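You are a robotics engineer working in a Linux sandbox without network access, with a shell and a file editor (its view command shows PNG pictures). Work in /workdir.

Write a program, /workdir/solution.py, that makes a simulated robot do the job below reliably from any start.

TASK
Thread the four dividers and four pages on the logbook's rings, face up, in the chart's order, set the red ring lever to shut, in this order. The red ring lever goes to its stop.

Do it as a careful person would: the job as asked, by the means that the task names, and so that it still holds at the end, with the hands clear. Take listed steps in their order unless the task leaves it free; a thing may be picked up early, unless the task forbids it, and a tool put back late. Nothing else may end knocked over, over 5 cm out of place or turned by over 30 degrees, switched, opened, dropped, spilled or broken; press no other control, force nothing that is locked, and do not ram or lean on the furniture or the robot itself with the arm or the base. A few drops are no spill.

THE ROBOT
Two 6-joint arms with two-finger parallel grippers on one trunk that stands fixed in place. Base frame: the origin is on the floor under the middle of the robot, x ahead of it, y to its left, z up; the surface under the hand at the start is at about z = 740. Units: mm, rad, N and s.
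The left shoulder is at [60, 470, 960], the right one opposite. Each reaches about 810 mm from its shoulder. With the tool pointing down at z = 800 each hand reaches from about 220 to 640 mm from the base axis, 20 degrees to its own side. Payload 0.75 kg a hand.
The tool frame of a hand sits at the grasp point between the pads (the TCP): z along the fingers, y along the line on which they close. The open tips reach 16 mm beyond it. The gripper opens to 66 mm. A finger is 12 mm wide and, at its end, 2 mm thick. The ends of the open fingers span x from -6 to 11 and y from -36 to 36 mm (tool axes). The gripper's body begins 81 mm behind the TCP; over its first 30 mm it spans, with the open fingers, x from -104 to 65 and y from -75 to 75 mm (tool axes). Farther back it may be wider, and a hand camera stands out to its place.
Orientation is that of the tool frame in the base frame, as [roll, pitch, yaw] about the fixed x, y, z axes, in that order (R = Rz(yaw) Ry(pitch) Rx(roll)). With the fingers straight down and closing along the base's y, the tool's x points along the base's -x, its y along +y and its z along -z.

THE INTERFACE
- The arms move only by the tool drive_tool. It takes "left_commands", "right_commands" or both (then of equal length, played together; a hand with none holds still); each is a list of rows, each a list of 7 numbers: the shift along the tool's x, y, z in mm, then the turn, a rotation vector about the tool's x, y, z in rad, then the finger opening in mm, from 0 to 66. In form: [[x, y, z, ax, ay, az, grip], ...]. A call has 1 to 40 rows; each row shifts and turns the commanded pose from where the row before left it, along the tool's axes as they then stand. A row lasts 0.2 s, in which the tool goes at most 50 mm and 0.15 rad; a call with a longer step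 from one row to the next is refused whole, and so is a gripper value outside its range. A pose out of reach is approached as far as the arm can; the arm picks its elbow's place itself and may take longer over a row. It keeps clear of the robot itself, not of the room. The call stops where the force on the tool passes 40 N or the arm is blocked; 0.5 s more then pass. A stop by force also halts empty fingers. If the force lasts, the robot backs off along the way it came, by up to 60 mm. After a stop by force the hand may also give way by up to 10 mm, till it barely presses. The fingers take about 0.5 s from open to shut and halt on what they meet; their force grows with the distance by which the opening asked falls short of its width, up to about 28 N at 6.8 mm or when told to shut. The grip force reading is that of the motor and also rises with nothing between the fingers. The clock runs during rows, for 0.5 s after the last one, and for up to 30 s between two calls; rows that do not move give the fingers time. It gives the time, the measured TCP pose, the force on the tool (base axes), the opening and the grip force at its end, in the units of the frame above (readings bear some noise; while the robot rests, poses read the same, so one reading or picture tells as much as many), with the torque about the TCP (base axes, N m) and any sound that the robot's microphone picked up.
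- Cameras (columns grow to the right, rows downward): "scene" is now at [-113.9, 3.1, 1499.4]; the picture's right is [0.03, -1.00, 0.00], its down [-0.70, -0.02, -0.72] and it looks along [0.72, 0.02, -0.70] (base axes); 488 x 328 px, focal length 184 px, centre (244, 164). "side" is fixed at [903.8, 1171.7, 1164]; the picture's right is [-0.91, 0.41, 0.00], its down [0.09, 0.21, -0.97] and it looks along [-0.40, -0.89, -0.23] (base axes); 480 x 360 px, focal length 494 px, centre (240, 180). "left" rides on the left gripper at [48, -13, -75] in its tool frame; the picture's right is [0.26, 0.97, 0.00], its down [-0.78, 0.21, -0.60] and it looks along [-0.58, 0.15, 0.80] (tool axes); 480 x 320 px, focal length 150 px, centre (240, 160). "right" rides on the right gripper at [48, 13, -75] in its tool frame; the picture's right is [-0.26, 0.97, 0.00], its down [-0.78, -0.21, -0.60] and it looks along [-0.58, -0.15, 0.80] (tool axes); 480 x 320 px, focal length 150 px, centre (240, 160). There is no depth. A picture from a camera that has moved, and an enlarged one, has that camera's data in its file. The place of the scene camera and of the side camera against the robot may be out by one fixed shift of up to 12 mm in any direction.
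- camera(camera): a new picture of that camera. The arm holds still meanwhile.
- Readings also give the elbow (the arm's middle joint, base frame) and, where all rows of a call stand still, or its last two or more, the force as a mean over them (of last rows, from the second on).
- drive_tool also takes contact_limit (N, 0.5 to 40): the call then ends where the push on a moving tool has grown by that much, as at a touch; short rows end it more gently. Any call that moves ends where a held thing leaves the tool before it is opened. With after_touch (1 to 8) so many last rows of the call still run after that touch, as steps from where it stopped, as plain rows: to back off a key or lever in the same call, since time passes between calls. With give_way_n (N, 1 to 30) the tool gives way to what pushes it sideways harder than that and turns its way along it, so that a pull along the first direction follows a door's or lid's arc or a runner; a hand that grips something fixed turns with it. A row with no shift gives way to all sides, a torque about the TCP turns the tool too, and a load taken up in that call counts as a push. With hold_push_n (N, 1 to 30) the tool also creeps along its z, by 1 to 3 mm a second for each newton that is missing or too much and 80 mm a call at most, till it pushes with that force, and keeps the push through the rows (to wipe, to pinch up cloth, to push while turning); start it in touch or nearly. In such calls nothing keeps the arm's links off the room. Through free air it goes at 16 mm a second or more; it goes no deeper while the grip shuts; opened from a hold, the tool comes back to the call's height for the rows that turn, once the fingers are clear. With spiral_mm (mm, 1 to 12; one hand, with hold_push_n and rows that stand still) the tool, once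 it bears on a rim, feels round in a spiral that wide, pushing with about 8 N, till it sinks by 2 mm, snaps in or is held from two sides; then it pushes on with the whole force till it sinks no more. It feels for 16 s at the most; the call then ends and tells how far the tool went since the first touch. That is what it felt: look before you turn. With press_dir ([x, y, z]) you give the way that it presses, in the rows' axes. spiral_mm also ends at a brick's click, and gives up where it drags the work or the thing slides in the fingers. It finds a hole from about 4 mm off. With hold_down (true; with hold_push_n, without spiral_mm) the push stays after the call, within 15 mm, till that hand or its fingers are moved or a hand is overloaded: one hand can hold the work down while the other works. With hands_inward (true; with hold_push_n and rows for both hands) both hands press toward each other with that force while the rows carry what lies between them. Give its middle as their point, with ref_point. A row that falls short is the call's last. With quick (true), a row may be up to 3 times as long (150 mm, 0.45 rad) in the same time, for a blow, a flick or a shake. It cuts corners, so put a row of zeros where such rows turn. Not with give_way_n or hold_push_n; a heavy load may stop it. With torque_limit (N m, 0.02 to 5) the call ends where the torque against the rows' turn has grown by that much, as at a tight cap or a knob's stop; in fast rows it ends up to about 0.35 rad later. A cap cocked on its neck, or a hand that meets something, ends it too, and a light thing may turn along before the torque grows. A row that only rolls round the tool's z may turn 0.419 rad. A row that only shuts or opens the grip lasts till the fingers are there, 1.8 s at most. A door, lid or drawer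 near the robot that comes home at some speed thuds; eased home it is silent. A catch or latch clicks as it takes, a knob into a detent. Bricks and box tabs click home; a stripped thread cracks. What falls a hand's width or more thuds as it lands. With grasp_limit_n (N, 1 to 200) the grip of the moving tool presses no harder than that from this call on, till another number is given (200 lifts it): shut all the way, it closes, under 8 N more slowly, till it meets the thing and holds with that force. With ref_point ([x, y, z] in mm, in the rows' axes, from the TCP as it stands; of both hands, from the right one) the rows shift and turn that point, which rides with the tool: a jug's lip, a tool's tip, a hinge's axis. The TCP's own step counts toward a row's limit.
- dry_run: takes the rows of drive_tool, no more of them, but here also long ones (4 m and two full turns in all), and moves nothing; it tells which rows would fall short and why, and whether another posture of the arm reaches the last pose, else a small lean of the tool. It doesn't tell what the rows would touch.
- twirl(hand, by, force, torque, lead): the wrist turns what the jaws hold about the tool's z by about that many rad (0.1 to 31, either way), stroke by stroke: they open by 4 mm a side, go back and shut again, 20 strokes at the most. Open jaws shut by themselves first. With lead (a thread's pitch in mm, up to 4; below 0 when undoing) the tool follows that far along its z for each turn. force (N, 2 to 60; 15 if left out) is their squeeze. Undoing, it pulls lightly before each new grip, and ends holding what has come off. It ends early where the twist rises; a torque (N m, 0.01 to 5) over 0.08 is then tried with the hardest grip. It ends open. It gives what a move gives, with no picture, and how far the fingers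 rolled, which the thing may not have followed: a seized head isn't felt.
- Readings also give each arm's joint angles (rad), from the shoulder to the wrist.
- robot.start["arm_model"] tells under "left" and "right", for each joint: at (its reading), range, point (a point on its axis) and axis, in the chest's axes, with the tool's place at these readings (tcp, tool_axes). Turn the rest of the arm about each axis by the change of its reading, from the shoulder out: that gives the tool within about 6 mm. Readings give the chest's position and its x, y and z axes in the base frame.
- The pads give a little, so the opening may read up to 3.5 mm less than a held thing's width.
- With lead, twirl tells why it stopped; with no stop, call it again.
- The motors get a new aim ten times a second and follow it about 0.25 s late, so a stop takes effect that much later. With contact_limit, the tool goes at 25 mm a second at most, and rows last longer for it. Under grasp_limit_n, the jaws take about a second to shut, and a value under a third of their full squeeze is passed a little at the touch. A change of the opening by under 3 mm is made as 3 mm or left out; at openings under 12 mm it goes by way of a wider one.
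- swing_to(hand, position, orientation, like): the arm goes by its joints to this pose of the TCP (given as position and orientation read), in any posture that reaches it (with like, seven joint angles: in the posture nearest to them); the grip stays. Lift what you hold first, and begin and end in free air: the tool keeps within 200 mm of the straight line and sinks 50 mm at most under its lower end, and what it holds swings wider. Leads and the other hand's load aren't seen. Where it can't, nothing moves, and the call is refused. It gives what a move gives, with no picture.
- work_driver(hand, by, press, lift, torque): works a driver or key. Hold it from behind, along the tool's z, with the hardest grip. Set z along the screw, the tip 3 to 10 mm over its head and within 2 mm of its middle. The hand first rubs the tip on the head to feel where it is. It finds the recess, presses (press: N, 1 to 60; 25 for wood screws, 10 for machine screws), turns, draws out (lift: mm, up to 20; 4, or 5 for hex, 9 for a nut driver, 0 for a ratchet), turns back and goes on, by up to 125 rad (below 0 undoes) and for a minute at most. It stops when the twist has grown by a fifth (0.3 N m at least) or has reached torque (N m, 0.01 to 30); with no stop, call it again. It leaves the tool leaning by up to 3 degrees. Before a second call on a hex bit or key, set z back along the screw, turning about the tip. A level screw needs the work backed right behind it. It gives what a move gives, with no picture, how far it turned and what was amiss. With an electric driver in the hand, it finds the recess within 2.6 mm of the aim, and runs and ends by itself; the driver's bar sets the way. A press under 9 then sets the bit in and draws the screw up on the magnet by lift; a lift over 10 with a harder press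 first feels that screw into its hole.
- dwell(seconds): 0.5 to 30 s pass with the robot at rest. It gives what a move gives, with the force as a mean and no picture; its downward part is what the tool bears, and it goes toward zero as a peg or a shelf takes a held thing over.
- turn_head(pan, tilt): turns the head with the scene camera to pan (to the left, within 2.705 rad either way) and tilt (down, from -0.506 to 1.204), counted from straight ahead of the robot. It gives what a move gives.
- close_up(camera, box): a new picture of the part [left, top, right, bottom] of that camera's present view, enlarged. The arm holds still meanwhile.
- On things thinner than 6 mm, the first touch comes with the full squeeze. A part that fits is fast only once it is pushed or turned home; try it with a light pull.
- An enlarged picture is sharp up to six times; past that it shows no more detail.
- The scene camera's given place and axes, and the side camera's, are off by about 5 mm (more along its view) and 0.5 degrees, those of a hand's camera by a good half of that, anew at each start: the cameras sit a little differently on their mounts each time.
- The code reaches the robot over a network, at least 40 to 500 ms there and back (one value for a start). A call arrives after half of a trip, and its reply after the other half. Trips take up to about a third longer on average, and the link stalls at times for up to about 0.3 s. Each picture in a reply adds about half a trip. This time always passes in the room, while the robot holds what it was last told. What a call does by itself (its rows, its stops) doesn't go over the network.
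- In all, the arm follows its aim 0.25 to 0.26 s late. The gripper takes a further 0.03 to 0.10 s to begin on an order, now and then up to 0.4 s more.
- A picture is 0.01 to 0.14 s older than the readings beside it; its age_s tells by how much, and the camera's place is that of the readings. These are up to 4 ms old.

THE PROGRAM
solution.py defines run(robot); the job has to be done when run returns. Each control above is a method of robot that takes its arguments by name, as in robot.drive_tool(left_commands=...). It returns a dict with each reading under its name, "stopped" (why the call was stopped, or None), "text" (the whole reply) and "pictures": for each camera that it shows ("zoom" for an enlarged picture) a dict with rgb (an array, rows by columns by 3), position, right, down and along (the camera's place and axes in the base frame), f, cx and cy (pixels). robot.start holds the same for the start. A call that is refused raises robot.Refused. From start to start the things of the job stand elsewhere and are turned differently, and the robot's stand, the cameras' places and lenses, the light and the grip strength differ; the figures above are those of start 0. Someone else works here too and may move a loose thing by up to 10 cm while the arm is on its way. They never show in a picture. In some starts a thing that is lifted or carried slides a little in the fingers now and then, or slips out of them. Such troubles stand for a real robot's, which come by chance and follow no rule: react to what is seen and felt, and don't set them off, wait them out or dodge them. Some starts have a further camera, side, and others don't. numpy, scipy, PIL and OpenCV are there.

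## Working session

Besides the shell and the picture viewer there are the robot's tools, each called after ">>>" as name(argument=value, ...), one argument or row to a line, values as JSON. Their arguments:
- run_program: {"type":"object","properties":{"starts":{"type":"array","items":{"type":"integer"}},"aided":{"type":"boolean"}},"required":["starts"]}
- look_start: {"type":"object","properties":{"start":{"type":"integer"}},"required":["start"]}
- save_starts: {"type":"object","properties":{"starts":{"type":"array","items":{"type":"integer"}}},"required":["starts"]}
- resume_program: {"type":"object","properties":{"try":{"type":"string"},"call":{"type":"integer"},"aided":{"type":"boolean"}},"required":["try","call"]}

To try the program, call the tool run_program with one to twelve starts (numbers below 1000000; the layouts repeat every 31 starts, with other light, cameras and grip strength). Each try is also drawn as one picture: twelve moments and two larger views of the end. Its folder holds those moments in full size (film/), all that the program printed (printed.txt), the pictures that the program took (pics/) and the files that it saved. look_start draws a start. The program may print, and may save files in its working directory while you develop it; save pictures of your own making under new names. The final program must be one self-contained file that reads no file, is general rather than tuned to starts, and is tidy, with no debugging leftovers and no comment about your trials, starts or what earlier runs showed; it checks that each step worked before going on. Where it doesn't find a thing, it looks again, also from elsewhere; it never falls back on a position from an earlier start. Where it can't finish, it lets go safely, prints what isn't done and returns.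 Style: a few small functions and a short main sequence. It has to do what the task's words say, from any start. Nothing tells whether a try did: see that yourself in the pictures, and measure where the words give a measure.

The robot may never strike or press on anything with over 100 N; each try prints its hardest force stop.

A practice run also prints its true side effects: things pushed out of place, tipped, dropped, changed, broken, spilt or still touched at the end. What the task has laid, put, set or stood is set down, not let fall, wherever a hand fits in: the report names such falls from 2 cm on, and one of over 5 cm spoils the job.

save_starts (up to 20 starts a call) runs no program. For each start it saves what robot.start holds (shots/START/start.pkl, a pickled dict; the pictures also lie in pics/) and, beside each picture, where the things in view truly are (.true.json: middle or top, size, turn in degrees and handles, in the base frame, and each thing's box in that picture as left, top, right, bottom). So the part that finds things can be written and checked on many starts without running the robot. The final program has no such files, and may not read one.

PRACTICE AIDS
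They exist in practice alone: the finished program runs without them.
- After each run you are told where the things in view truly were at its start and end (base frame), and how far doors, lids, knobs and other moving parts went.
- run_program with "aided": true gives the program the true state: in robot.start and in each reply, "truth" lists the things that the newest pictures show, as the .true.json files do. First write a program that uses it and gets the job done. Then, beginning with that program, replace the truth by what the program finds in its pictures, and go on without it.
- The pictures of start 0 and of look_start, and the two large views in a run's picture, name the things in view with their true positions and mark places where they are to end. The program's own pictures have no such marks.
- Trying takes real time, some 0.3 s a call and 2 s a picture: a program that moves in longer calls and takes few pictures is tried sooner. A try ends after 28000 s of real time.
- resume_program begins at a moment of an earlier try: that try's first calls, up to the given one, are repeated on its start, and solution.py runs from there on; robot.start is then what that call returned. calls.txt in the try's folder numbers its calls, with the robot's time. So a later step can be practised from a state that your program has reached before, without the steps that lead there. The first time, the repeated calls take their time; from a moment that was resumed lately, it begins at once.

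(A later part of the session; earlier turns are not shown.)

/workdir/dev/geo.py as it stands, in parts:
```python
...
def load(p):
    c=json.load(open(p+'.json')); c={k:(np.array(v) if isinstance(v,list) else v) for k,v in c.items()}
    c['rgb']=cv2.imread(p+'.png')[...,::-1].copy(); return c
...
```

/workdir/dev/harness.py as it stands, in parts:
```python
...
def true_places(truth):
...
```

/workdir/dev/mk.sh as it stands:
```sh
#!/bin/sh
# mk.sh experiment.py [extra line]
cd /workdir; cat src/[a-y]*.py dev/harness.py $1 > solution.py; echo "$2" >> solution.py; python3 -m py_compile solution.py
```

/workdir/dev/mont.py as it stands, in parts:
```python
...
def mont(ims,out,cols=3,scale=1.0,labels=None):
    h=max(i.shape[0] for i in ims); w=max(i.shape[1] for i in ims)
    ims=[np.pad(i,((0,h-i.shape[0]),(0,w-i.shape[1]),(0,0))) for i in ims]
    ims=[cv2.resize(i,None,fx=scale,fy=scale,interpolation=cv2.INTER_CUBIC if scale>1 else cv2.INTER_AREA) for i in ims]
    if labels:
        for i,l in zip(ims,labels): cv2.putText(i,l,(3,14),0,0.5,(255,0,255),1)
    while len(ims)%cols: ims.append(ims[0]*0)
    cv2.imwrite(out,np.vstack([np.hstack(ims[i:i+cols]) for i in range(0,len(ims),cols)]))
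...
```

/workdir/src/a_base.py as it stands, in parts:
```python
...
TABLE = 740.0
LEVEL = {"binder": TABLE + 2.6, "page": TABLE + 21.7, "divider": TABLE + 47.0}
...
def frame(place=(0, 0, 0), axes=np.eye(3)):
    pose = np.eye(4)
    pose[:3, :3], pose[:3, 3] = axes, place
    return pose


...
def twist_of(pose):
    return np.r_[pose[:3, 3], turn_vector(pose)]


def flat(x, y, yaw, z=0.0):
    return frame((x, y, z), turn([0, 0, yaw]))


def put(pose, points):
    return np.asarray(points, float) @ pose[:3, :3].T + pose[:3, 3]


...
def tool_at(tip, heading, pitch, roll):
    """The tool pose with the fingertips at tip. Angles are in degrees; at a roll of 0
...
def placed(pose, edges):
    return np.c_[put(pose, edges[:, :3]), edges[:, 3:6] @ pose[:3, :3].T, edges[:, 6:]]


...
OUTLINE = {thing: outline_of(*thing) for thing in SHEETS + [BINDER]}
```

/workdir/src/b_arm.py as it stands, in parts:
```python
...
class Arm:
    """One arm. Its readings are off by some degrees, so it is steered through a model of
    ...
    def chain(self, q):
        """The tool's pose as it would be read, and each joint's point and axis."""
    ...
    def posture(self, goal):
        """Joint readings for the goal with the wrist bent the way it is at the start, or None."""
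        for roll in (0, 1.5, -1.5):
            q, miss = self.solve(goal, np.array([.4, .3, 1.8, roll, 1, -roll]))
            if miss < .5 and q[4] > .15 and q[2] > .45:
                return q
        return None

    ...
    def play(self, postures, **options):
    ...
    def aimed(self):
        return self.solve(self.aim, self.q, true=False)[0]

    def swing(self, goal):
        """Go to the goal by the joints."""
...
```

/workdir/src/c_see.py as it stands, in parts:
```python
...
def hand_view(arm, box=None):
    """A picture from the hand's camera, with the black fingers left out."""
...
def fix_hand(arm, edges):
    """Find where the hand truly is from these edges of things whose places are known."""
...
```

View /tmp/a.png

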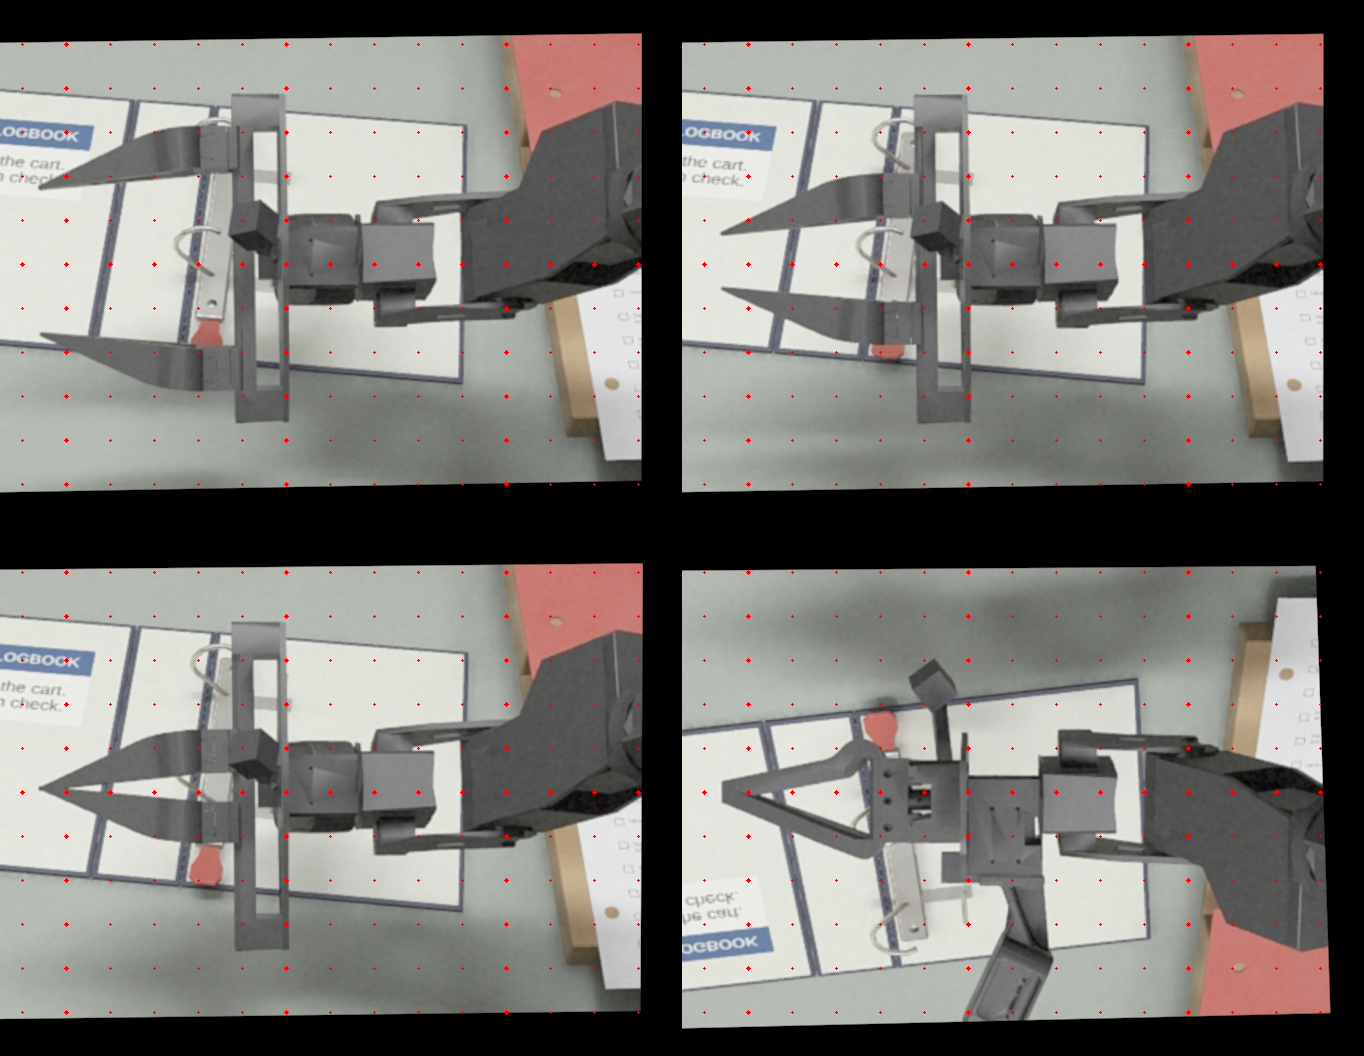

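View /tmp/b.png

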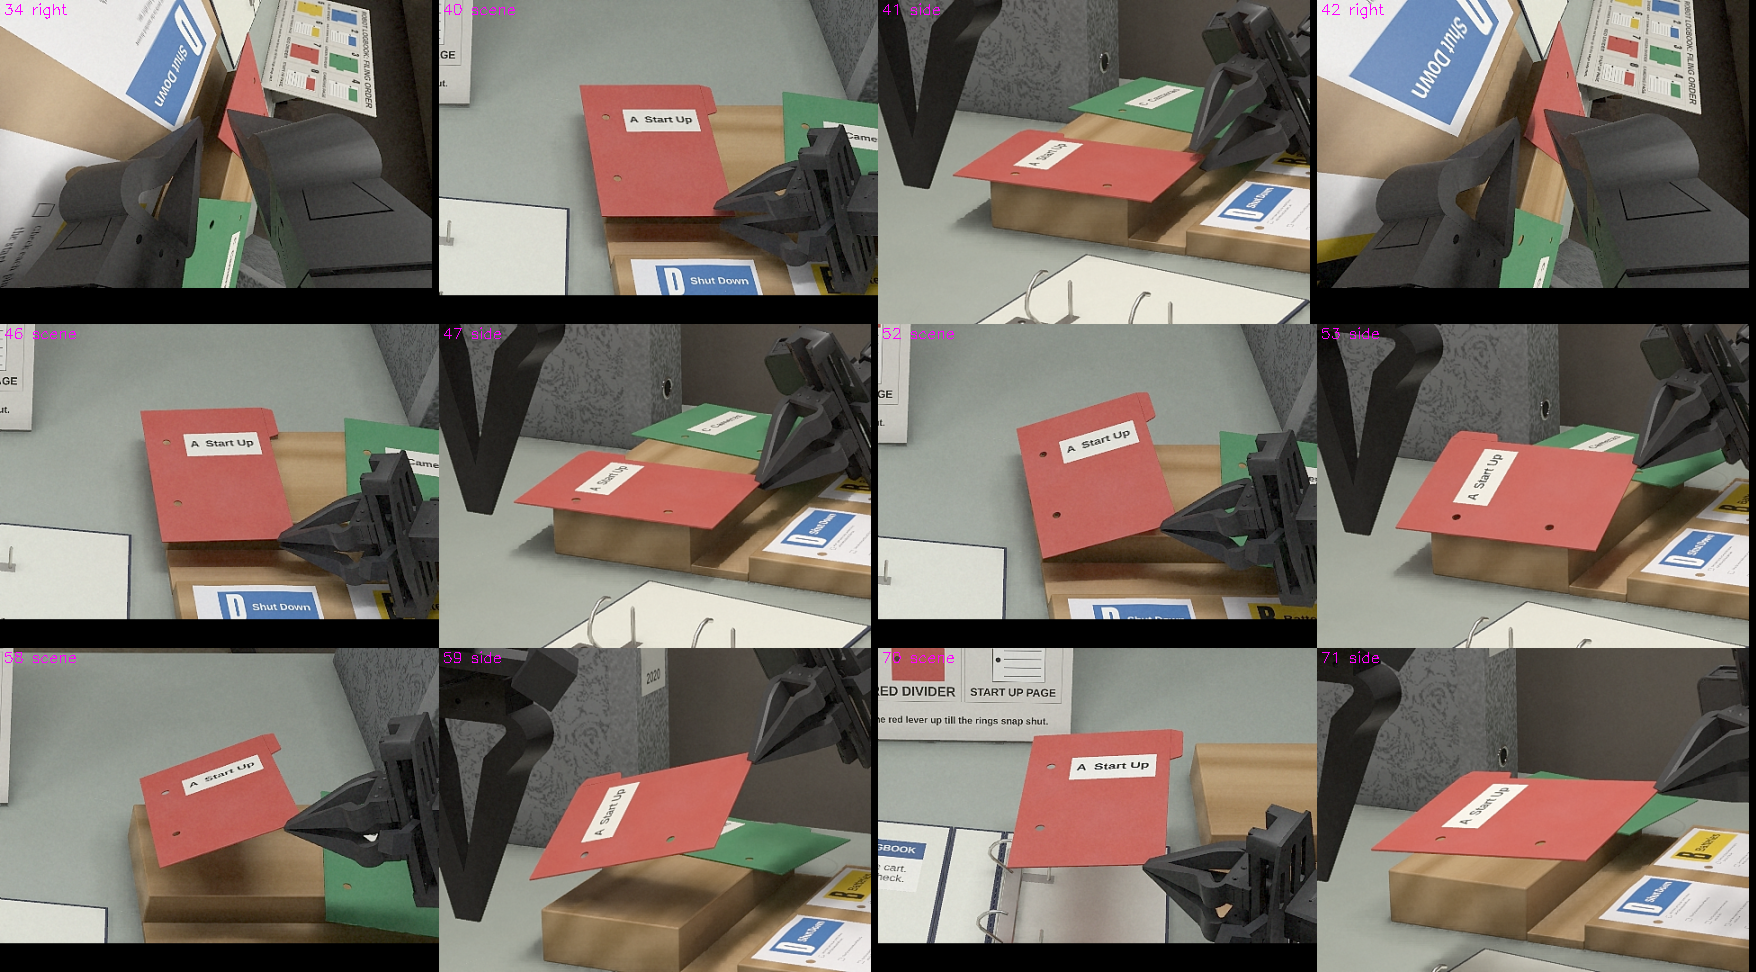

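```bash
cd /workdir && cat > dev/moved.py <<'E'
import sys,pickle,glob,numpy as np
run=sorted(glob.glob('runs/'+sys.argv[1]+'*'))[-1]
start,log=pickle.load(open(run+'/log.pkl','rb'))
last={}
for i,(n,k,r) in enumerate(log):
    for t in r.get('truth',[]):
        if len(sys.argv)>2 and not any(a in t['name'] for a in sys.argv[2:]): continue
        c=np.r_[t['centre'],t.get('yaw',0)]
        if t['name'] in last and abs(c-last[t['name']]).max()>1.5: print(i+1,n,t['name'],c); last[t['name']]=c
        last.setdefault(t['name'],c)
E
python3 dev/moved.py 006 batt; python3 dev/moved.py 007 batt green 'red div' | head -8
cat > src/d_room.py <<'E'

# ---------------------------------------------------------------- keeping clear

def grid(*spans):
    return np.stack(np.meshgrid(*[np.linspace(*span) for span in spans]), -1).reshape(-1, len(spans))


def hand_points(opening):
    """Points all over the fingers and the gripper's body, in the tool frame."""
    across, out, back, side = grid((0, 1, 5), (0, 1, 5), (0, 1, 20), (-1, 1, 2)).T
    back = 96 * back ** 1.5
    x0, x1 = np.maximum(-2 - .37 * back, -28), np.minimum(8 + .2 * back, 23)
    y0, y1 = np.minimum(.1 * back, 5), np.minimum(2 + .44 * back, 26)
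    fingers = np.c_[x0 + (x1 - x0) * across, side * (opening / 2 + y0 + (y1 - y0) * out), 16 - back]
    body = np.r_[grid((-22, 18, 4), (-75, 75, 25), (-105, -80, 3)), grid((38, 65, 3), (-26, 26, 4), (-98, -75, 3)),
                 grid((-112, 18, 8), (-24, 24, 3), (-140, -100, 3)), grid((-30, 30, 3), (-30, 30, 3), (-230, -140, 5))]
    return fingers, body


def gap_to(points, boxes):
    """The least distance of the points from boxes given as (pose, low corner, high corner)."""
    gaps = []
    for pose, low, high in boxes:
        local = put(inv(pose), points)
        out = np.maximum(low - local, local - high)
        gaps.append((norm(np.maximum(out, 0), axis=1) + np.minimum(out.max(1), 0)).min())
    return min(gaps)


def sheet_box(kind, pose):
    return (pose, (-86, -98, -1), (86, 10, 0)) if kind == "page" else (pose, (-86, -108, -2), (86, 20, 0))


def block_box(kind, pose):
    """The wooden block that a sheet lies on at the start."""
    return (pose, (-59, -115, -22), (95, 27, -1)) if kind == "page" else (pose, (-50, -135, -47), (90, 50, -2))


FURNITURE = [(np.eye(4), (190, -900, 0), (1200, 900, TABLE)), (np.eye(4), (-300, -560, 0), (180, 560, 833))]
E
cat > dev/grasp.py <<'E'
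import glob,pickle,itertools
for f in sorted(glob.glob('src/[a-y]*.py')): exec(open(f).read())
np.set_printoptions(precision=1,suppress=True,linewidth=170)
for near in (294,244):
  for nb in (1,0):
    S=flat(near+85.5,-214,0,LEVEL['page']); N=frame((0,-134,0))@S
    own=[sheet_box('page',S)]; oth=[sheet_box('page',N)]*nb+[block_box('page',S),block_box('page',N)]
    res=[]
    for h,p,r,w,dx,dy in itertools.product((20,30,40,50,60,70,80),(38,45,52,60),(-30,-15,0,15,30),(26,34,42),(10,13),(10,13)):
        G=S@tool_at((-85.5+dx,-98+dy,-.5),h,p,r); f,b=hand_points(w); b=put(G,b)
        gb=gap_to(b,FURNITURE+oth)
        if gb<6: continue
        f=put(G,f); g=[gap_to(f,own),gap_to(f,oth),gap_to(f,FURNITURE)]
        if min(g)<1: continue
        f=np.concatenate([f-G[:3,2]*k for k in(5,10,15,20,25,30)]); ga=gap_to(f,own+oth)
        mis=np.degrees(np.arccos(G[2,1]))
        res.append((min(*g,ga,gb-6)-mis/10+(dx+dy)/4,h,p,r,w,dx,dy,mis,gb,*g,ga))
    res.sort(reverse=True); print(near,nb,len(res)); print(np.array(res[:8]))
E
time python3 dev/grasp.py
```

```text
16 drive_tool batteries page [ 386. -389.  762.    0.]
17 drive_tool batteries page [ 388. -391.  762.    0.]
18 drive_tool batteries page [ 390. -393.  762.    0.]
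31 drive_tool green divider [ 549. -415.  786.  -91.]
33 drive_tool batteries page [ 382. -390.  762.    0.]
35 drive_tool green divider [ 560. -420.  786. -101.]
35 drive_tool red divider [ 581. -243.  786.  -90.]
43 drive_tool red divider [ 582. -241.  788.  -90.]
49 drive_tool red divider [ 581. -240.  806.  -88.]
55 drive_tool red divider [ 573. -248.  857.  -86.]
61 drive_tool red divider [470. -87. 861. -95.]
294 1 573
[[  7.5  40.   52.    0.   42.   13.   13.   52.   15.    7.1   7.7   7.    6.2]
 [  7.4  40.   60.    0.   42.   10.   10.   60.   18.3   8.9   9.6   9.7   8.4]
 [  7.4  50.   60.   15.   42.   10.   10.   61.1  21.    9.   10.    9.4   8.5]
 [  7.4  60.   52.   30.   42.   10.   13.   57.8  20.4   9.1  10.    7.4   8.2]
 [  7.3  60.   38.   30.   34.   10.   13.   47.   14.6   8.1   6.3   6.3   6.9]
 [  7.3  50.   52.   15.   42.   13.   13.   53.5  18.4   7.3   7.7   6.7   6.1]
 [  7.1  50.   52.   15.   42.   10.   13.   53.5  15.4   9.1   9.7   6.7   8.2]
 [  7.1  30.   60.  -15.   42.   10.   10.   61.1  16.8   8.7   8.3   9.4   8.2]]
294 0 1012
[[  9.3  70.   60.    0.   42.   13.   10.   60.   43.7   9.7  11.3   9.7   9.5]
 [  8.9  70.   38.    0.   34.   13.   13.   38.   21.2   7.6  10.9   6.2   7. ]
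 [  8.9  70.   45.    0.   34.   13.   10.   45.   34.9   8.   11.4   7.8   7.7]
 [  8.7  80.   60.    0.   42.   10.   10.   60.   47.5  10.   10.9   9.7  11.1]
 [  8.7  70.   60.    0.   42.   10.   10.   60.   40.7  10.   12.3   9.7   9.7]
 [  8.6  70.   60.  -15.   42.   10.   13.   61.1  42.8   9.    9.8   9.4   9.2]
 [  8.6  60.   60.  -15.   42.   13.   10.   61.1  35.2   9.   12.    9.4  10.5]
 [  8.5  80.   60.    0.   42.   13.   13.   60.   46.9   8.9   8.    9.7   8.6]]
244 1 11
[[  1.9  80.   60.  -15.   34.   13.   13.   61.1   7.5   5.2   2.5  11.4   4.8]
 [  1.6  80.   60.  -15.   42.   13.   13.   61.1   7.5   9.    1.2   9.4   3. ]
 [  1.3  80.   60.   30.   34.   13.   10.   64.3   9.2   3.    2.5  11.7   2. ]
 [  1.3  80.   60.  -15.   26.   13.   13.   61.1   7.5   1.4   3.9  13.3   0.9]
 [  1.1  80.   60.  -15.   34.   13.   10.   61.1   7.5   7.1   2.5  11.4   4.8]
 [  1.1  80.   60.  -15.   26.   13.   10.   61.1   7.5   3.7   3.9  13.3   3.6]
 [  0.9  80.   60.   30.   34.   13.   13.   64.3   9.2   1.2   3.5  11.7   0.8]
 [ -0.5  80.   60.   30.   42.   10.   13.   64.3   6.2   6.5   1.7  10.    3.5]]
244 0 14
[[  3.2  80.   60.   30.   42.   13.   13.   64.3   9.2   4.6   8.3  10.    4.2]
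 [  2.5  80.   60.   30.   42.   13.   10.   64.3   9.2   6.7   8.3  10.    5.9]
 [  1.9  80.   60.  -15.   42.   13.   13.   61.1   7.5   9.    1.8   9.4   3.5]
 [  1.9  80.   60.  -15.   34.   13.   13.   61.1   7.5   5.2   2.5  11.4   4.8]
 [  1.3  80.   60.   30.   34.   13.   10.   64.3   9.2   3.    6.6  11.7   2. ]
 [  1.3  80.   60.  -15.   26.   13.   13.   61.1   7.5   1.4   3.9  13.3   0.9]
 [  1.1  80.   60.  -15.   42.   13.   10.   61.1   7.5   9.    1.8   9.4   3.5]
 [  1.1  80.   60.  -15.   34.   13.   10.   61.1   7.5   7.1   2.5  11.4   4.8]]
real	0m9.368s
user	0m9.215s
sys	0m0.247s
```

```bash
cd /workdir && cat > dev/e5.py <<'E'
def exp(robot):
    L, R = Arm(robot, 'left'), Arm(robot, 'right')
    robot.turn_head(pan=0, tilt=.87)
    for a in (L, R): a.swing(tool_at((330, a.sign*470, 1030), 0, 90, -90))
    robot.camera(camera='scene')
    P = true_places(robot.truth)
    E = lambda: np.concatenate([placed(P[k], OUTLINE[k]) for k in P])
    R.swing(tool_at((300, -300, 900), 80, 50, 0)); fix_hand(R, E())
    out = []
    for tip in ((270, -150, 860), (270, -100, 790)):
        R.swing(tool_at(tip, 85, 40, 0)); fix_hand(R, E()); v = hand_view(R); out.append((v.rgb, v.pose, v.f, v.centre))
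    pickle.dump(out, open('sil.pkl', 'wb'))
    R.errors *= 0
    for h, p, r in ((80, 40, 0), (80, 60, 0), (90, 45, 0), (60, 50, 0), (0, 90, -90)):
        G = tool_at((340, -150, 830), h, p, r); R.swing(G); aim = R.aim
        poses = [aim] + [frame((-d, 0, -69)) @ G for d in range(0, 156, 4)]
        rows = [[*twist_of(inv(a) @ b).tolist(), 34] for a, b in zip(poses, poses[1:])]
        rep = robot.dry_run(right_commands=rows)
        print(h, p, r, rep['text'][:500], [k for k in rep])
        b = hand_points(34)[1]
        print(np.array([gap_to(put(T, b), FURNITURE[1:]) for T in poses[1:]]).round().astype(int))
E
dev/mk.sh dev/e5.py
```

```text
(no output)
```

>>> run_program(
  starts=[0],
  aided=true,
)

```text
start 0: the program ran to its end; ended at 27 s after 22 calls; force stops 0; side effects: none; picture: runs/008_start0/film.png
truly, at the start (base frame, mm): blue divider middle [500.0, 218.0, 786.0], turned -88.0 degrees; shut down page middle [330.0, -304.0, 762.0], its own corners [[244.0, -254.0, 761.0], [244.0, -362.0, 762.0], [415.0, -362.0, 762.0], [415.0, -254.0, 762.0]], 100% lying open; green divider middle [505.0, -462.0, 786.0], turned -82.0 degrees; cameras page middle [330.0, 386.0, 762.0], its own corners [[245.0, 436.0, 761.0], [245.0, 328.0, 761.0], [416.0, 328.0, 762.0], [416.0, 436.0, 762.0]], 100% lying open; yellow divider middle [518.0, 390.0, 786.0], turned -90.0 degrees; batteries page middle [330.0, -438.0, 762.0], its own corners [[244.0, -388.0, 761.0], [244.0, -496.0, 761.0], [415.0, -496.0, 762.0], [415.0, -388.0, 762.0]], 100% lying open; red divider middle [506.0, -278.0, 786.0], turned -83.0 degrees; start up page middle [330.0, 252.0, 762.0], its own corners [[245.0, 302.0, 761.0], [245.0, 194.0, 761.0],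 [416.0, 194.0, 762.0], [416.0, 302.0, 762.0]], 100% lying open; logbook binder middle [457.0, -108.0, 756.0], turned -90.0 degrees; red ring lever middle [371.0, -43.0, 751.0], turned to 45.0 degrees (shut 0.0, open 45.0); logbook ring bow middle [457.0, -31.0, 774.0], turned to 45.0 degrees (shut 0.0, open 45.0); logbook front cover middle [458.0, 98.0, 741.0], turned to -0.0 degrees (shut 90.0, open 0.0); logbook spine middle [458.0, -5.0, 741.0], turned to -0.0 degrees (shut 90.0, open 0.0); filing chart middle [750.0, 4.0, 873.0], turned -98.0 degrees
truly, at the end (base frame, mm): blue divider middle [500.0, 218.0, 786.0], turned -88.0 degrees; shut down page middle [330.0, -304.0, 762.0], its own corners [[244.0, -254.0, 761.0], [244.0, -362.0, 762.0], [415.0, -362.0, 762.0], [415.0, -254.0, 762.0]], 100% lying open; green divider middle [505.0, -462.0, 786.0], turned -82.0 degrees; cameras page middle [330.0, 386.0, 762.0], its own corners [[245.0, 436.0, 761.0], [245.0, 328.0, 761.0], [416.0, 328.0, 762.0], [416.0, 436.0, 762.0]], 100% lying open; yellow divider middle [518.0, 390.0, 786.0], turned -90.0 degrees; batteries page middle [330.0, -438.0, 762.0], its own corners [[244.0, -388.0, 761.0], [244.0, -496.0, 761.0], [415.0, -496.0, 762.0], [415.0, -388.0, 762.0]], 100% lying open; red divider middle [506.0, -278.0, 786.0], turned -83.0 degrees; start up page middle [330.0, 252.0, 762.0], its own corners [[245.0, 302.0, 761.0], [245.0, 194.0, 761.0], [416.0, 194.0, 762.0], [416.0, 302.0, 762.0]], 100% lying open; logbook binder middle [457.0, -108.0, 756.0], turned -90.0 degrees; red ring lever middle [371.0, -43.0, 751.0], turned to 45.0 degrees (shut 0.0, open 45.0); logbook ring bow middle [457.0, -31.0, 774.0], turned to 45.0 degrees (shut 0.0, open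 45.0); logbook spine middle [458.0, -5.0, 741.0], turned to -0.0 degrees (shut 90.0, open 0.0); logbook front cover middle [458.0, 98.0, 741.0], turned to -0.0 degrees (shut 90.0, open 0.0); filing chart middle [750.0, 4.0, 873.0], turned -98.0 degrees
truly, parts that move: red ring lever turns from 0 (shut) to 45 (open) degrees: 45 at the start, 45 to 45 on the way, 45 at the end; logbook ring bow turns from 0 (shut) to 45 (open) degrees: 45 at the start, 45 to 45 on the way, 45 at the end; logbook front cover turns from 90 (shut) to 0 (open) degrees: -0 at the start, -0 to -0 on the way, -0 at the end; logbook spine turns from 90 (shut) to 0 (open) degrees: -0 at the start, -0 to -0 on the way, -0 at the end
.1 -0.1] 485 511
80 40 0 right hand would fall short: row 27, 28, 29, 30, 31, 32, 33, 34, 35, 36, 37, 38, 39 (row 27: the arm would meet the robot's body; short by 6.0 mm and 0.0 rad; no clear posture reaches the last pose from here; it does with the tool turned by [0.052, 0.332, 0.401] rad about the base axes) ['stopped', 'text', 'right hand would fall short', 'truth', 'pictures']
[ 81  77  73  69  65  61  57  53  49  45  41  37  33  29  25  21  17  13   9   5   1  -3  -7 -11 -15 -19 -22 -26 -28 -32 -33 -33 -33 -33 -33 -33 -33 -33 -33]
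80 60 0 right hand would fall short: row 34, 35, 36, 37, 38, 39 (row 34: the arm would meet the robot's body; short by 4.0 mm and 0.0 rad; no clear posture reaches the last pose from here; it does with the tool turned by [-0.314, 0.384, 0.192] rad about the base axes) ['stopped', 'text', 'right hand would fall short', 'truth', 'pictures']
[ 86  82  78  74  70  66  62  58  54  50  46  42  38  34  30  26  22  19  15  11   7   3  -1  -5  -6  -6  -6  -6  -6  -6  -6  -6  -6  -7 -11 -15 -18 -22 -26]
90 45 0 right hand would fall short: row 30, 31, 32, 33, 34, 35, 36, 37, 38, 39 (row 30: the arm would meet the robot's body; short by 3.0 mm and 0.0 rad; no clear posture reaches the last pose from here; it does with the tool turned by [0.0, 0.175, 0.192] rad about the base axes) ['stopped', 'text', 'right hand would fall short', 'truth', 'pictures']
[ 98  94  90  86  82  78  74  70  66  62  58  54  50  46  42  38  34  30  26  22  18  14  10   6   2  -2  -6 -10 -14 -18 -22 -26 -26 -26 -26 -26 -26 -26 -26]
60 50 0 right hand would fall short: row 25, 26, 27, 28, 29, 30, 31, 32, 33, 34, 35, 36, 37, 38, 39 (row 25: joint 4 at its end (1 is at the shoulder); short by 7.0 mm and 0.017 rad; no clear posture reaches the last pose from here) ['stopped', 'text', 'right hand would fall short', 'truth', 'pictures']
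[ 60  56  52  48  44  40  36  32  28  24  20  16  12   8   4   0  -1  -5  -9 -10 -13 -17 -19 -19 -19 -21 -25 -28 -29 -33 -37 -37 -41 -45 -47 -47 -47 -47 -47]
0 90 -90 right hand would fall short: row 37, 38, 39 (row 37: the arm would meet the robot's body; short by 4.0 mm and 0.0 rad; no clear posture reaches the last pose from here; it does with the tool turned by [0.0, 0.262, 0.0] rad about the base axes) ['stopped', 'text', 'right hand would fall short', 'truth', 'pictures']
[100  96  92  88  84  80  76  73  69  65  61  57  53  50  46  42  39  36  32  29  26  24  21  20  19  19  19  19  19  19  19  19  19  19  19  19  19  19  19]
```

```bash
cd /workdir && cat > dev/e6.py <<'E'
def exp(robot):
    L, R = Arm(robot, 'left'), Arm(robot, 'right')
    L.swing(tool_at((330, 470, 1030), 0, 90, -90))
    R.swing(tool_at((450, -150, 900), 90, 30, 0))
    q0 = R.aimed(); out = []
    rng = np.random.default_rng(0)
    def do(d, n=1):
        R.play([q0+d]*n); out.append((d*1e3, (R.q-q0)*1e3))
    for k in list(range(0, 10))+list(range(10, -10, -1))+list(range(-10, 8)):
        do(np.ones(6)*k*.003)
    for i in range(4): do(np.ones(6)*7*.003, 10)
    for i in range(30): do(rng.normal(size=6)*.015)
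    pickle.dump(out, open('sil.pkl', 'wb'))
E
dev/mk.sh dev/e6.py
```

```text
(no output)
```

>>> run_program(
  starts=[1,2],
)

```text
start 1: the program ran to its end; ended at 85 s after 84 calls; force stops 0; side effects: none; picture: runs/009_start1/film.png
truly, at the start (base frame, mm): blue divider middle [564.0, 289.0, 786.0], turned -91.0 degrees; shut down page middle [380.0, -254.0, 762.0], its own corners [[294.0, -204.0, 761.0], [294.0, -312.0, 762.0], [465.0, -312.0, 762.0], [465.0, -204.0, 762.0]], 100% lying open; green divider middle [547.0, -414.0, 786.0], turned -90.0 degrees; cameras page middle [380.0, 436.0, 762.0], its own corners [[295.0, 486.0, 761.0], [295.0, 378.0, 761.0], [466.0, 378.0, 762.0], [466.0, 486.0, 762.0]], 100% lying open; yellow divider middle [547.0, 438.0, 786.0], turned -87.0 degrees; batteries page middle [380.0, -388.0, 762.0], its own corners [[294.0, -338.0, 761.0], [294.0, -446.0, 761.0], [465.0, -446.0, 762.0], [465.0, -338.0, 762.0]], 100% lying open; red divider middle [568.0, -250.0, 786.0], turned -90.0 degrees; start up page middle [380.0, 302.0, 762.0], its own corners [[295.0, 352.0, 761.0], [295.0, 244.0, 761.0], [466.0, 244.0, 762.0], [466.0, 352.0, 762.0]], 100% lying open; logbook binder middle [458.0, -73.0, 756.0], turned -97.0 degrees; red ring lever middle [380.0, 1.0, 751.0], turned to 45.0 degrees (shut 0.0, open 45.0); logbook ring bow middle [467.0, 4.0, 774.0], turned to 45.0 degrees (shut 0.0, open 45.0); logbook spine middle [470.0, 30.0, 741.0], turned to -0.0 degrees (shut 90.0, open 0.0); logbook front cover middle [482.0, 131.0, 741.0], turned to -0.0 degrees (shut 90.0, open 0.0)
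truly, at the end (base frame, mm): blue divider middle [564.0, 289.0, 786.0], turned -91.0 degrees; shut down page middle [380.0, -254.0, 762.0], its own corners [[294.0, -204.0, 761.0], [294.0, -312.0, 762.0], [465.0, -312.0, 762.0], [465.0, -204.0, 762.0]], 100% lying open; green divider middle [547.0, -414.0, 786.0], turned -90.0 degrees; cameras page middle [380.0, 436.0, 762.0], its own corners [[295.0, 486.0, 761.0], [295.0, 378.0, 761.0], [466.0, 378.0, 762.0], [466.0, 486.0, 762.0]], 100% lying open; yellow divider middle [547.0, 438.0, 786.0], turned -87.0 degrees; batteries page middle [380.0, -388.0, 762.0], its own corners [[294.0, -338.0, 761.0], [294.0, -446.0, 761.0], [465.0, -446.0, 762.0], [465.0, -338.0, 762.0]], 100% lying open; red divider middle [568.0, -250.0, 786.0], turned -90.0 degrees; start up page middle [380.0, 302.0, 762.0], its own corners [[295.0, 352.0, 761.0], [295.0, 244.0, 761.0], [466.0, 244.0, 762.0], [466.0, 352.0, 762.0]], 100% lying open; logbook binder middle [458.0, -73.0, 756.0], turned -97.0 degrees; red ring lever middle [380.0, 1.0, 751.0], turned to 45.0 degrees (shut 0.0, open 45.0); logbook ring bow middle [467.0, 4.0, 774.0], turned to 45.0 degrees (shut 0.0, open 45.0); logbook spine middle [470.0, 30.0, 741.0], turned to -0.0 degrees (shut 90.0, open 0.0); logbook front cover middle [482.0, 131.0, 741.0], turned to -0.0 degrees (shut 90.0, open 0.0); filing chart middle [783.0, 136.0, 873.0], turned -91.0 degrees
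truly, parts that move: red ring lever turns from 0 (shut) to 45 (open) degrees: 45 at the start, 45 to 45 on the way, 45 at the end; logbook ring bow turns from 0 (shut) to 45 (open) degrees: 45 at the start, 45 to 45 on the way, 45 at the end; logbook spine turns from 90 (shut) to 0 (open) degrees: -0 at the start, -0 to -0 on the way, -0 at the end; logbook front cover turns from 90 (shut) to 0 (open) degrees: -0 at the start, -0 to -0 on the way, -0 at the end

start 2: the program ran to its end; ended at 107 s after 84 calls; force stops 0; side effects: none; picture: runs/009_start2/film.png
truly, at the start (base frame, mm): blue divider middle [564.0, 279.0, 786.0], turned -93.0 degrees; shut down page middle [380.0, -254.0, 762.0], its own corners [[294.0, -204.0, 761.0], [294.0, -312.0, 762.0], [465.0, -312.0, 762.0], [465.0, -204.0, 762.0]], 100% lying open; green divider middle [549.0, -412.0, 786.0], turned -92.0 degrees; cameras page middle [380.0, 436.0, 762.0], its own corners [[295.0, 486.0, 761.0], [295.0, 378.0, 761.0], [466.0, 378.0, 762.0], [466.0, 486.0, 762.0]], 100% lying open; yellow divider middle [566.0, 442.0, 786.0], turned -94.0 degrees; batteries page middle [380.0, -388.0, 762.0], its own corners [[294.0, -338.0, 761.0], [294.0, -446.0, 761.0], [465.0, -446.0, 762.0], [465.0, -338.0, 762.0]], 100% lying open; red divider middle [560.0, -251.0, 786.0], turned -90.0 degrees; start up page middle [380.0, 302.0, 762.0], its own corners [[295.0, 352.0, 761.0], [295.0, 244.0, 761.0], [466.0, 244.0, 762.0], [466.0, 352.0, 762.0]], 100% lying open; logbook binder middle [459.0, -68.0, 756.0], turned -94.0 degrees; red ring lever middle [377.0, 1.0, 751.0], turned to 45.0 degrees (shut 0.0, open 45.0); logbook front cover middle [472.0, 137.0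, 741.0], turned to -0.0 degrees (shut 90.0, open 0.0); logbook ring bow middle [464.0, 9.0, 774.0], turned to 45.0 degrees (shut 0.0, open 45.0); logbook spine middle [466.0, 35.0, 741.0], turned to -0.0 degrees (shut 90.0, open 0.0)
truly, at the end (base frame, mm): blue divider middle [564.0, 279.0, 786.0], turned -93.0 degrees; shut down page middle [380.0, -254.0, 762.0], its own corners [[294.0, -204.0, 761.0], [294.0, -312.0, 762.0], [465.0, -312.0, 762.0], [465.0, -204.0, 762.0]], 100% lying open; green divider middle [549.0, -412.0, 786.0], turned -92.0 degrees; cameras page middle [380.0, 436.0, 762.0], its own corners [[295.0, 486.0, 761.0], [295.0, 378.0, 761.0], [466.0, 378.0, 762.0], [466.0, 486.0, 762.0]], 100% lying open; yellow divider middle [566.0, 442.0, 786.0], turned -94.0 degrees; batteries page middle [380.0, -388.0, 762.0], its own corners [[294.0, -338.0, 761.0], [294.0, -446.0, 761.0], [465.0, -446.0, 762.0], [465.0, -338.0, 762.0]], 100% lying open; red divider middle [560.0, -251.0, 786.0], turned -90.0 degrees; start up page middle [380.0, 302.0, 762.0], its own corners [[295.0, 352.0, 761.0], [295.0, 244.0, 761.0], [466.0, 244.0, 762.0], [466.0, 352.0, 762.0]], 100% lying open; logbook binder middle [459.0, -68.0, 756.0], turned -94.0 degrees; red ring lever middle [377.0, 1.0, 751.0], turned to 45.0 degrees (shut 0.0, open 45.0); logbook ring bow middle [464.0, 9.0, 774.0], turned to 45.0 degrees (shut 0.0, open 45.0); logbook spine middle [466.0, 35.0, 741.0], turned to -0.0 degrees (shut 90.0, open 0.0); logbook front cover middle [472.0, 137.0, 741.0], turned to -0.0 degrees (shut 90.0, open 0.0); filing chart middle [805.0, 75.0, 873.0], turned -92.0 degrees
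truly, parts that move: red ring lever turns from 0 (shut) to 45 (open) degrees: 45 at the start, 45 to 45 on the way, 45 at the end; logbook front cover turns from 90 (shut) to 0 (open) degrees: -0 at the start, -0 to -0 on the way, -0 at the end; logbook ring bow turns from 0 (shut) to 45 (open) degrees: 45 at the start, 45 to 45 on the way, 45 at the end; logbook spine turns from 90 (shut) to 0 (open) degrees: -0 at the start, -0 to -0 on the way, -0 at the end
```

```bash
cd /workdir && python3 -c "import matplotlib; print(matplotlib.__version__)"; cat > dev/plot.py <<'E'
import numpy as np,cv2
def plot(series,w=520,h=260,title='',lim=None):
    im=np.full((h,w,3),255,np.uint8); lo,hi=lim or (min(np.min(s) for s in series),max(np.max(s) for s in series))
    Y=lambda v:int(h-10-(v-lo)/(hi-lo+1e-9)*(h-20))
    st=10**np.floor(np.log10((hi-lo)/3))
    for g in np.arange(np.ceil(lo/st)*st,hi,st): cv2.line(im,(0,Y(g)),(w,Y(g)),(220,220,220) if abs(g)>1e-9 else (120,120,120),1)
    for s,c in zip(series,[(255,0,0),(0,0,255),(0,160,0),(0,0,0),(200,0,200),(0,180,200)]):
        P=np.array([(int(5+i*(w-10)/(len(s)-1)),Y(v)) for i,v in enumerate(s)],np.int32); cv2.polylines(im,[P],False,c,1,cv2.LINE_AA)
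        for p in P: cv2.circle(im,tuple(map(int,p)),2,c,-1)
    cv2.putText(im,f'{title} grid {st:g}',(5,14),0,.45,(0,0,0),1); return im
E
python3 - <<'E'
import sys,pickle,glob; sys.path.insert(0,'dev')
from plot import *; from mont import mont
ims=[]
for r in sorted(glob.glob('runs/009*')):
    o=np.array(pickle.load(open(r+'/sil.pkl','rb')))
    ims+=[plot([o[:,0,j],o[:,1,j]],title=f'{r} j{j}') for j in range(6)]
mont(ims,'/tmp/a.png',3)
E
```

```text
Traceback (most recent call last):
  File "<string>", line 1, in <module>
    import matplotlib; print(matplotlib.__version__)
    ^^^^^^^^^^^^^^^^^
ModuleNotFoundError: No module named 'matplotlib'
```

View /tmp/a.png

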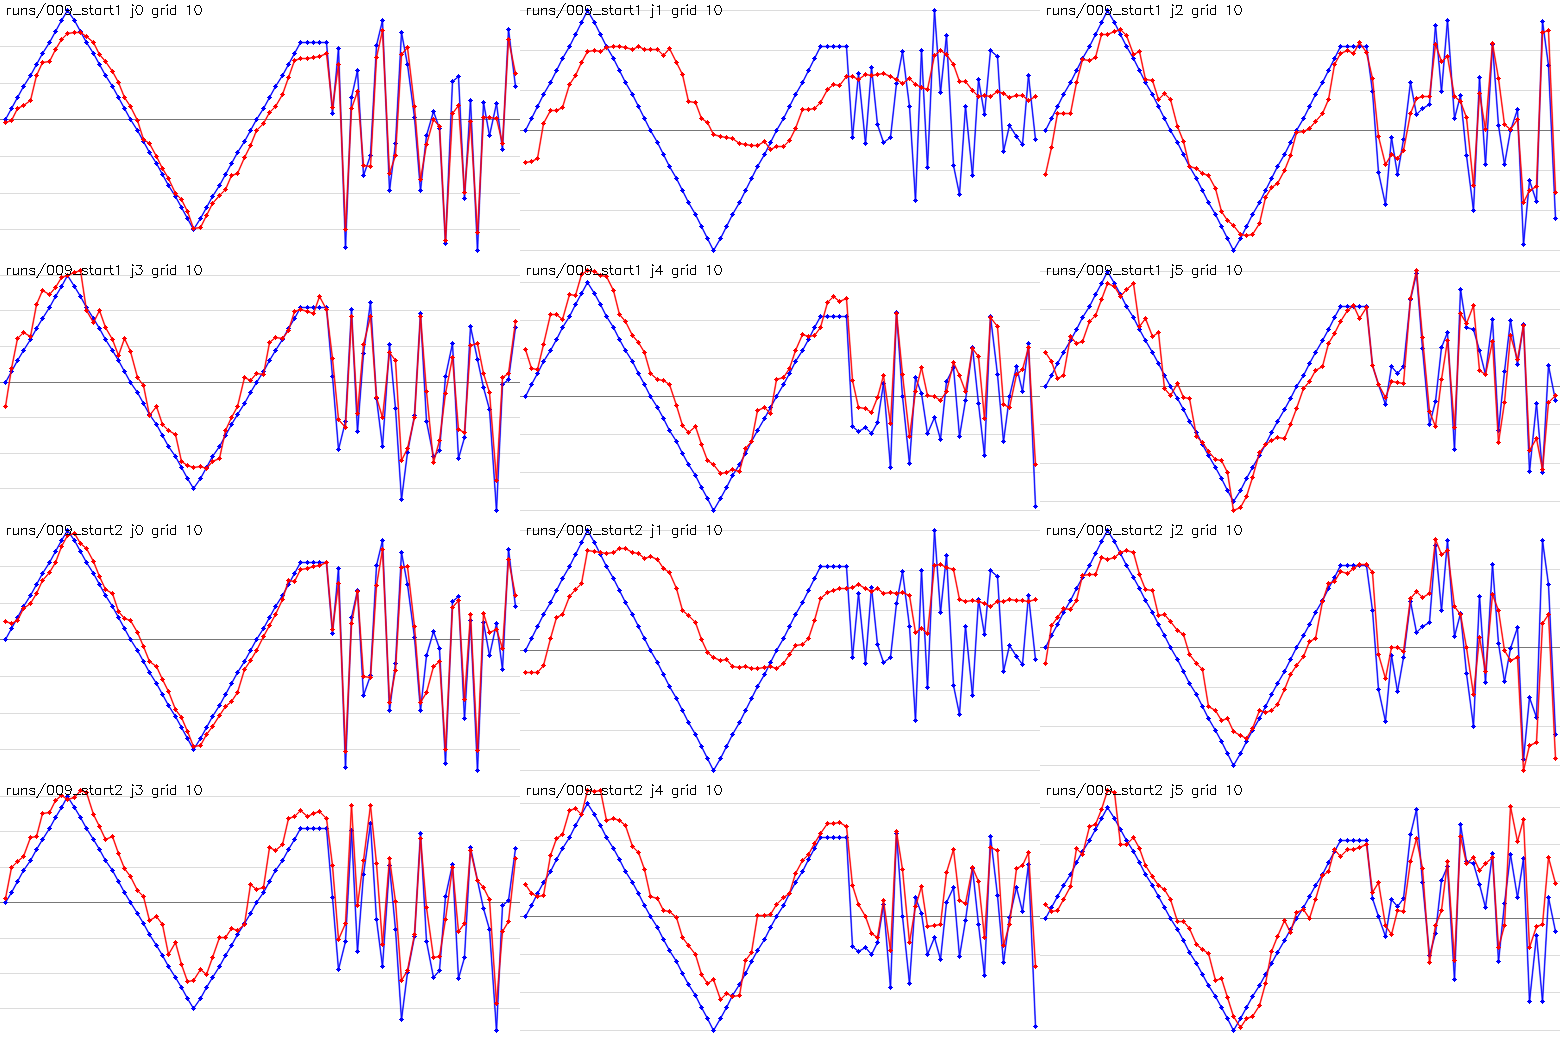

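```bash
cd /workdir && python3 - <<'E'
import sys,pickle,glob; sys.path.insert(0,'dev')
from plot import *; from mont import mont
for f in sorted(glob.glob('src/[a-y]*.py')): exec(open(f).read())
np.set_printoptions(precision=2,suppress=True,linewidth=170)
ims=[]
for r in sorted(glob.glob('runs/009*')):
    o=np.array(pickle.load(open(r+'/sil.pkl','rb')))
    start,log=pickle.load(open(r+'/log.pkl','rb'))
    class Rb: pass
    rb=Rb(); rb.start=start; R=Arm(rb,'right'); q0=R.posture(tool_at((450, -150, 900), 90, 30, 0))
    Q=np.array([l[2]['right_joint angles'] for l in log[2:]])[:,R.JOINTS]; q=(Q-q0)*1e3
    D=np.array([twist_of(inv(R.chain(a)[0])@frame(l[2]['right_position'],Rotation.from_euler('xyz',l[2]['right_orientation']).as_matrix())) for a,l in zip(Q,log[2:])])*[1,1,1,1e3,1e3,1e3]
    print(D.mean(0),D.std(0))
    for l in log[49:54]: print(l[2]['right_position'],l[2]['right_orientation'],l[2]['right_joint angles'],l[2]['left_position'],l[2]['left_orientation'],l[2]['left_joint angles'])
    ims+=[plot([o[:,0,j],q[:,j]],title=f'{r} j{j}') for j in range(6)]
mont(ims[:6],'/tmp/a.png',3)
E
```

```text
[ 0.11 -0.12 -0.22  0.04  0.08  0.09] [0.31 0.32 0.28 0.79 1.06 1.08]
[440.9, -157.0, 903.6] [2.079, -0.052, -3.133] [0.344, 0.468, 0.0, 1.836, 1.353, 1.025, -0.531] [334.5, 469.6, 1040.5] [-3.124, -0.007, -3.14] [-0.012, -0.271, 0.0, 1.925, 0.017, 1.496, -0.012]
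[439.3, -156.8, 902.5] [2.077, -0.061, -3.129] [0.344, 0.471, 0.0, 1.834, 1.351, 1.031, -0.527] [334.5, 469.6, 1040.7] [-3.124, -0.007, -3.14] [-0.012, -0.272, 0.0, 1.923, 0.017, 1.497, -0.012]
[439.1, -156.7, 902.2] [2.077, -0.063, -3.128] [0.344, 0.473, 0.0, 1.834, 1.351, 1.031, -0.527] [334.3, 469.8, 1041.0] [-3.124, -0.007, -3.14] [-0.012, -0.272, 0.0, 1.923, 0.017, 1.497, -0.012]
[438.9, -156.5, 902.0] [2.075, -0.063, -3.13] [0.344, 0.473, 0.0, 1.834, 1.353, 1.031, -0.527] [334.3, 469.8, 1041.1] [-3.124, -0.007, -3.14] [-0.012, -0.272, 0.0, 1.923, 0.017, 1.497, -0.012]
[438.8, -156.3, 901.3] [2.077, -0.065, -3.128] [0.346, 0.473, 0.0, 1.836, 1.353, 1.031, -0.527] [334.2, 469.8, 1041.3] [-3.124, -0.007, -3.14] [-0.012, -0.272, 0.0, 1.923, 0.017, 1.497, -0.012]
[ 0.22 -0.1  -0.11  0.03 -0.09  0.04] [0.28 0.33 0.25 0.87 1.07 1.13]
[439.5, -155.6, 901.8] [2.075, -0.061, -3.131] [0.346, 0.473, 0.0, 1.834, 1.356, 1.028, -0.529] [334.0, 470.8, 1042.3] [-3.128, -0.005, -3.139] [-0.014, -0.274, 0.0, 1.922, 0.014, 1.501, -0.014]
[439.0, -155.5, 901.4] [2.075, -0.064, -3.129] [0.347, 0.473, 0.0, 1.836, 1.356, 1.03, -0.529] [334.0, 470.8, 1042.3] [-3.128, -0.005, -3.139] [-0.014, -0.274, 0.0, 1.922, 0.014, 1.501, -0.014]
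[438.5, -155.4, 900.9] [2.075, -0.066, -3.129] [0.347, 0.475, 0.0, 1.836, 1.356, 1.03, -0.529] [334.0, 470.8, 1042.4] [-3.128, -0.005, -3.139] [-0.014, -0.274, 0.0, 1.922, 0.014, 1.501, -0.014]
[438.1, -155.3, 900.5] [2.075, -0.068, -3.129] [0.347, 0.475, 0.0, 1.838, 1.354, 1.03, -0.529] [333.9, 470.8, 1042.5] [-3.126, -0.005, -3.139] [-0.014, -0.276, 0.0, 1.922, 0.016, 1.501, -0.014]
[437.8, -155.2, 900.1] [2.077, -0.068, -3.128] [0.347, 0.476, 0.0, 1.838, 1.354, 1.031, -0.529] [333.9, 470.8, 1042.6] [-3.126, -0.005, -3.139] [-0.014, -0.276, 0.0, 1.922, 0.016, 1.501, -0.014]
```

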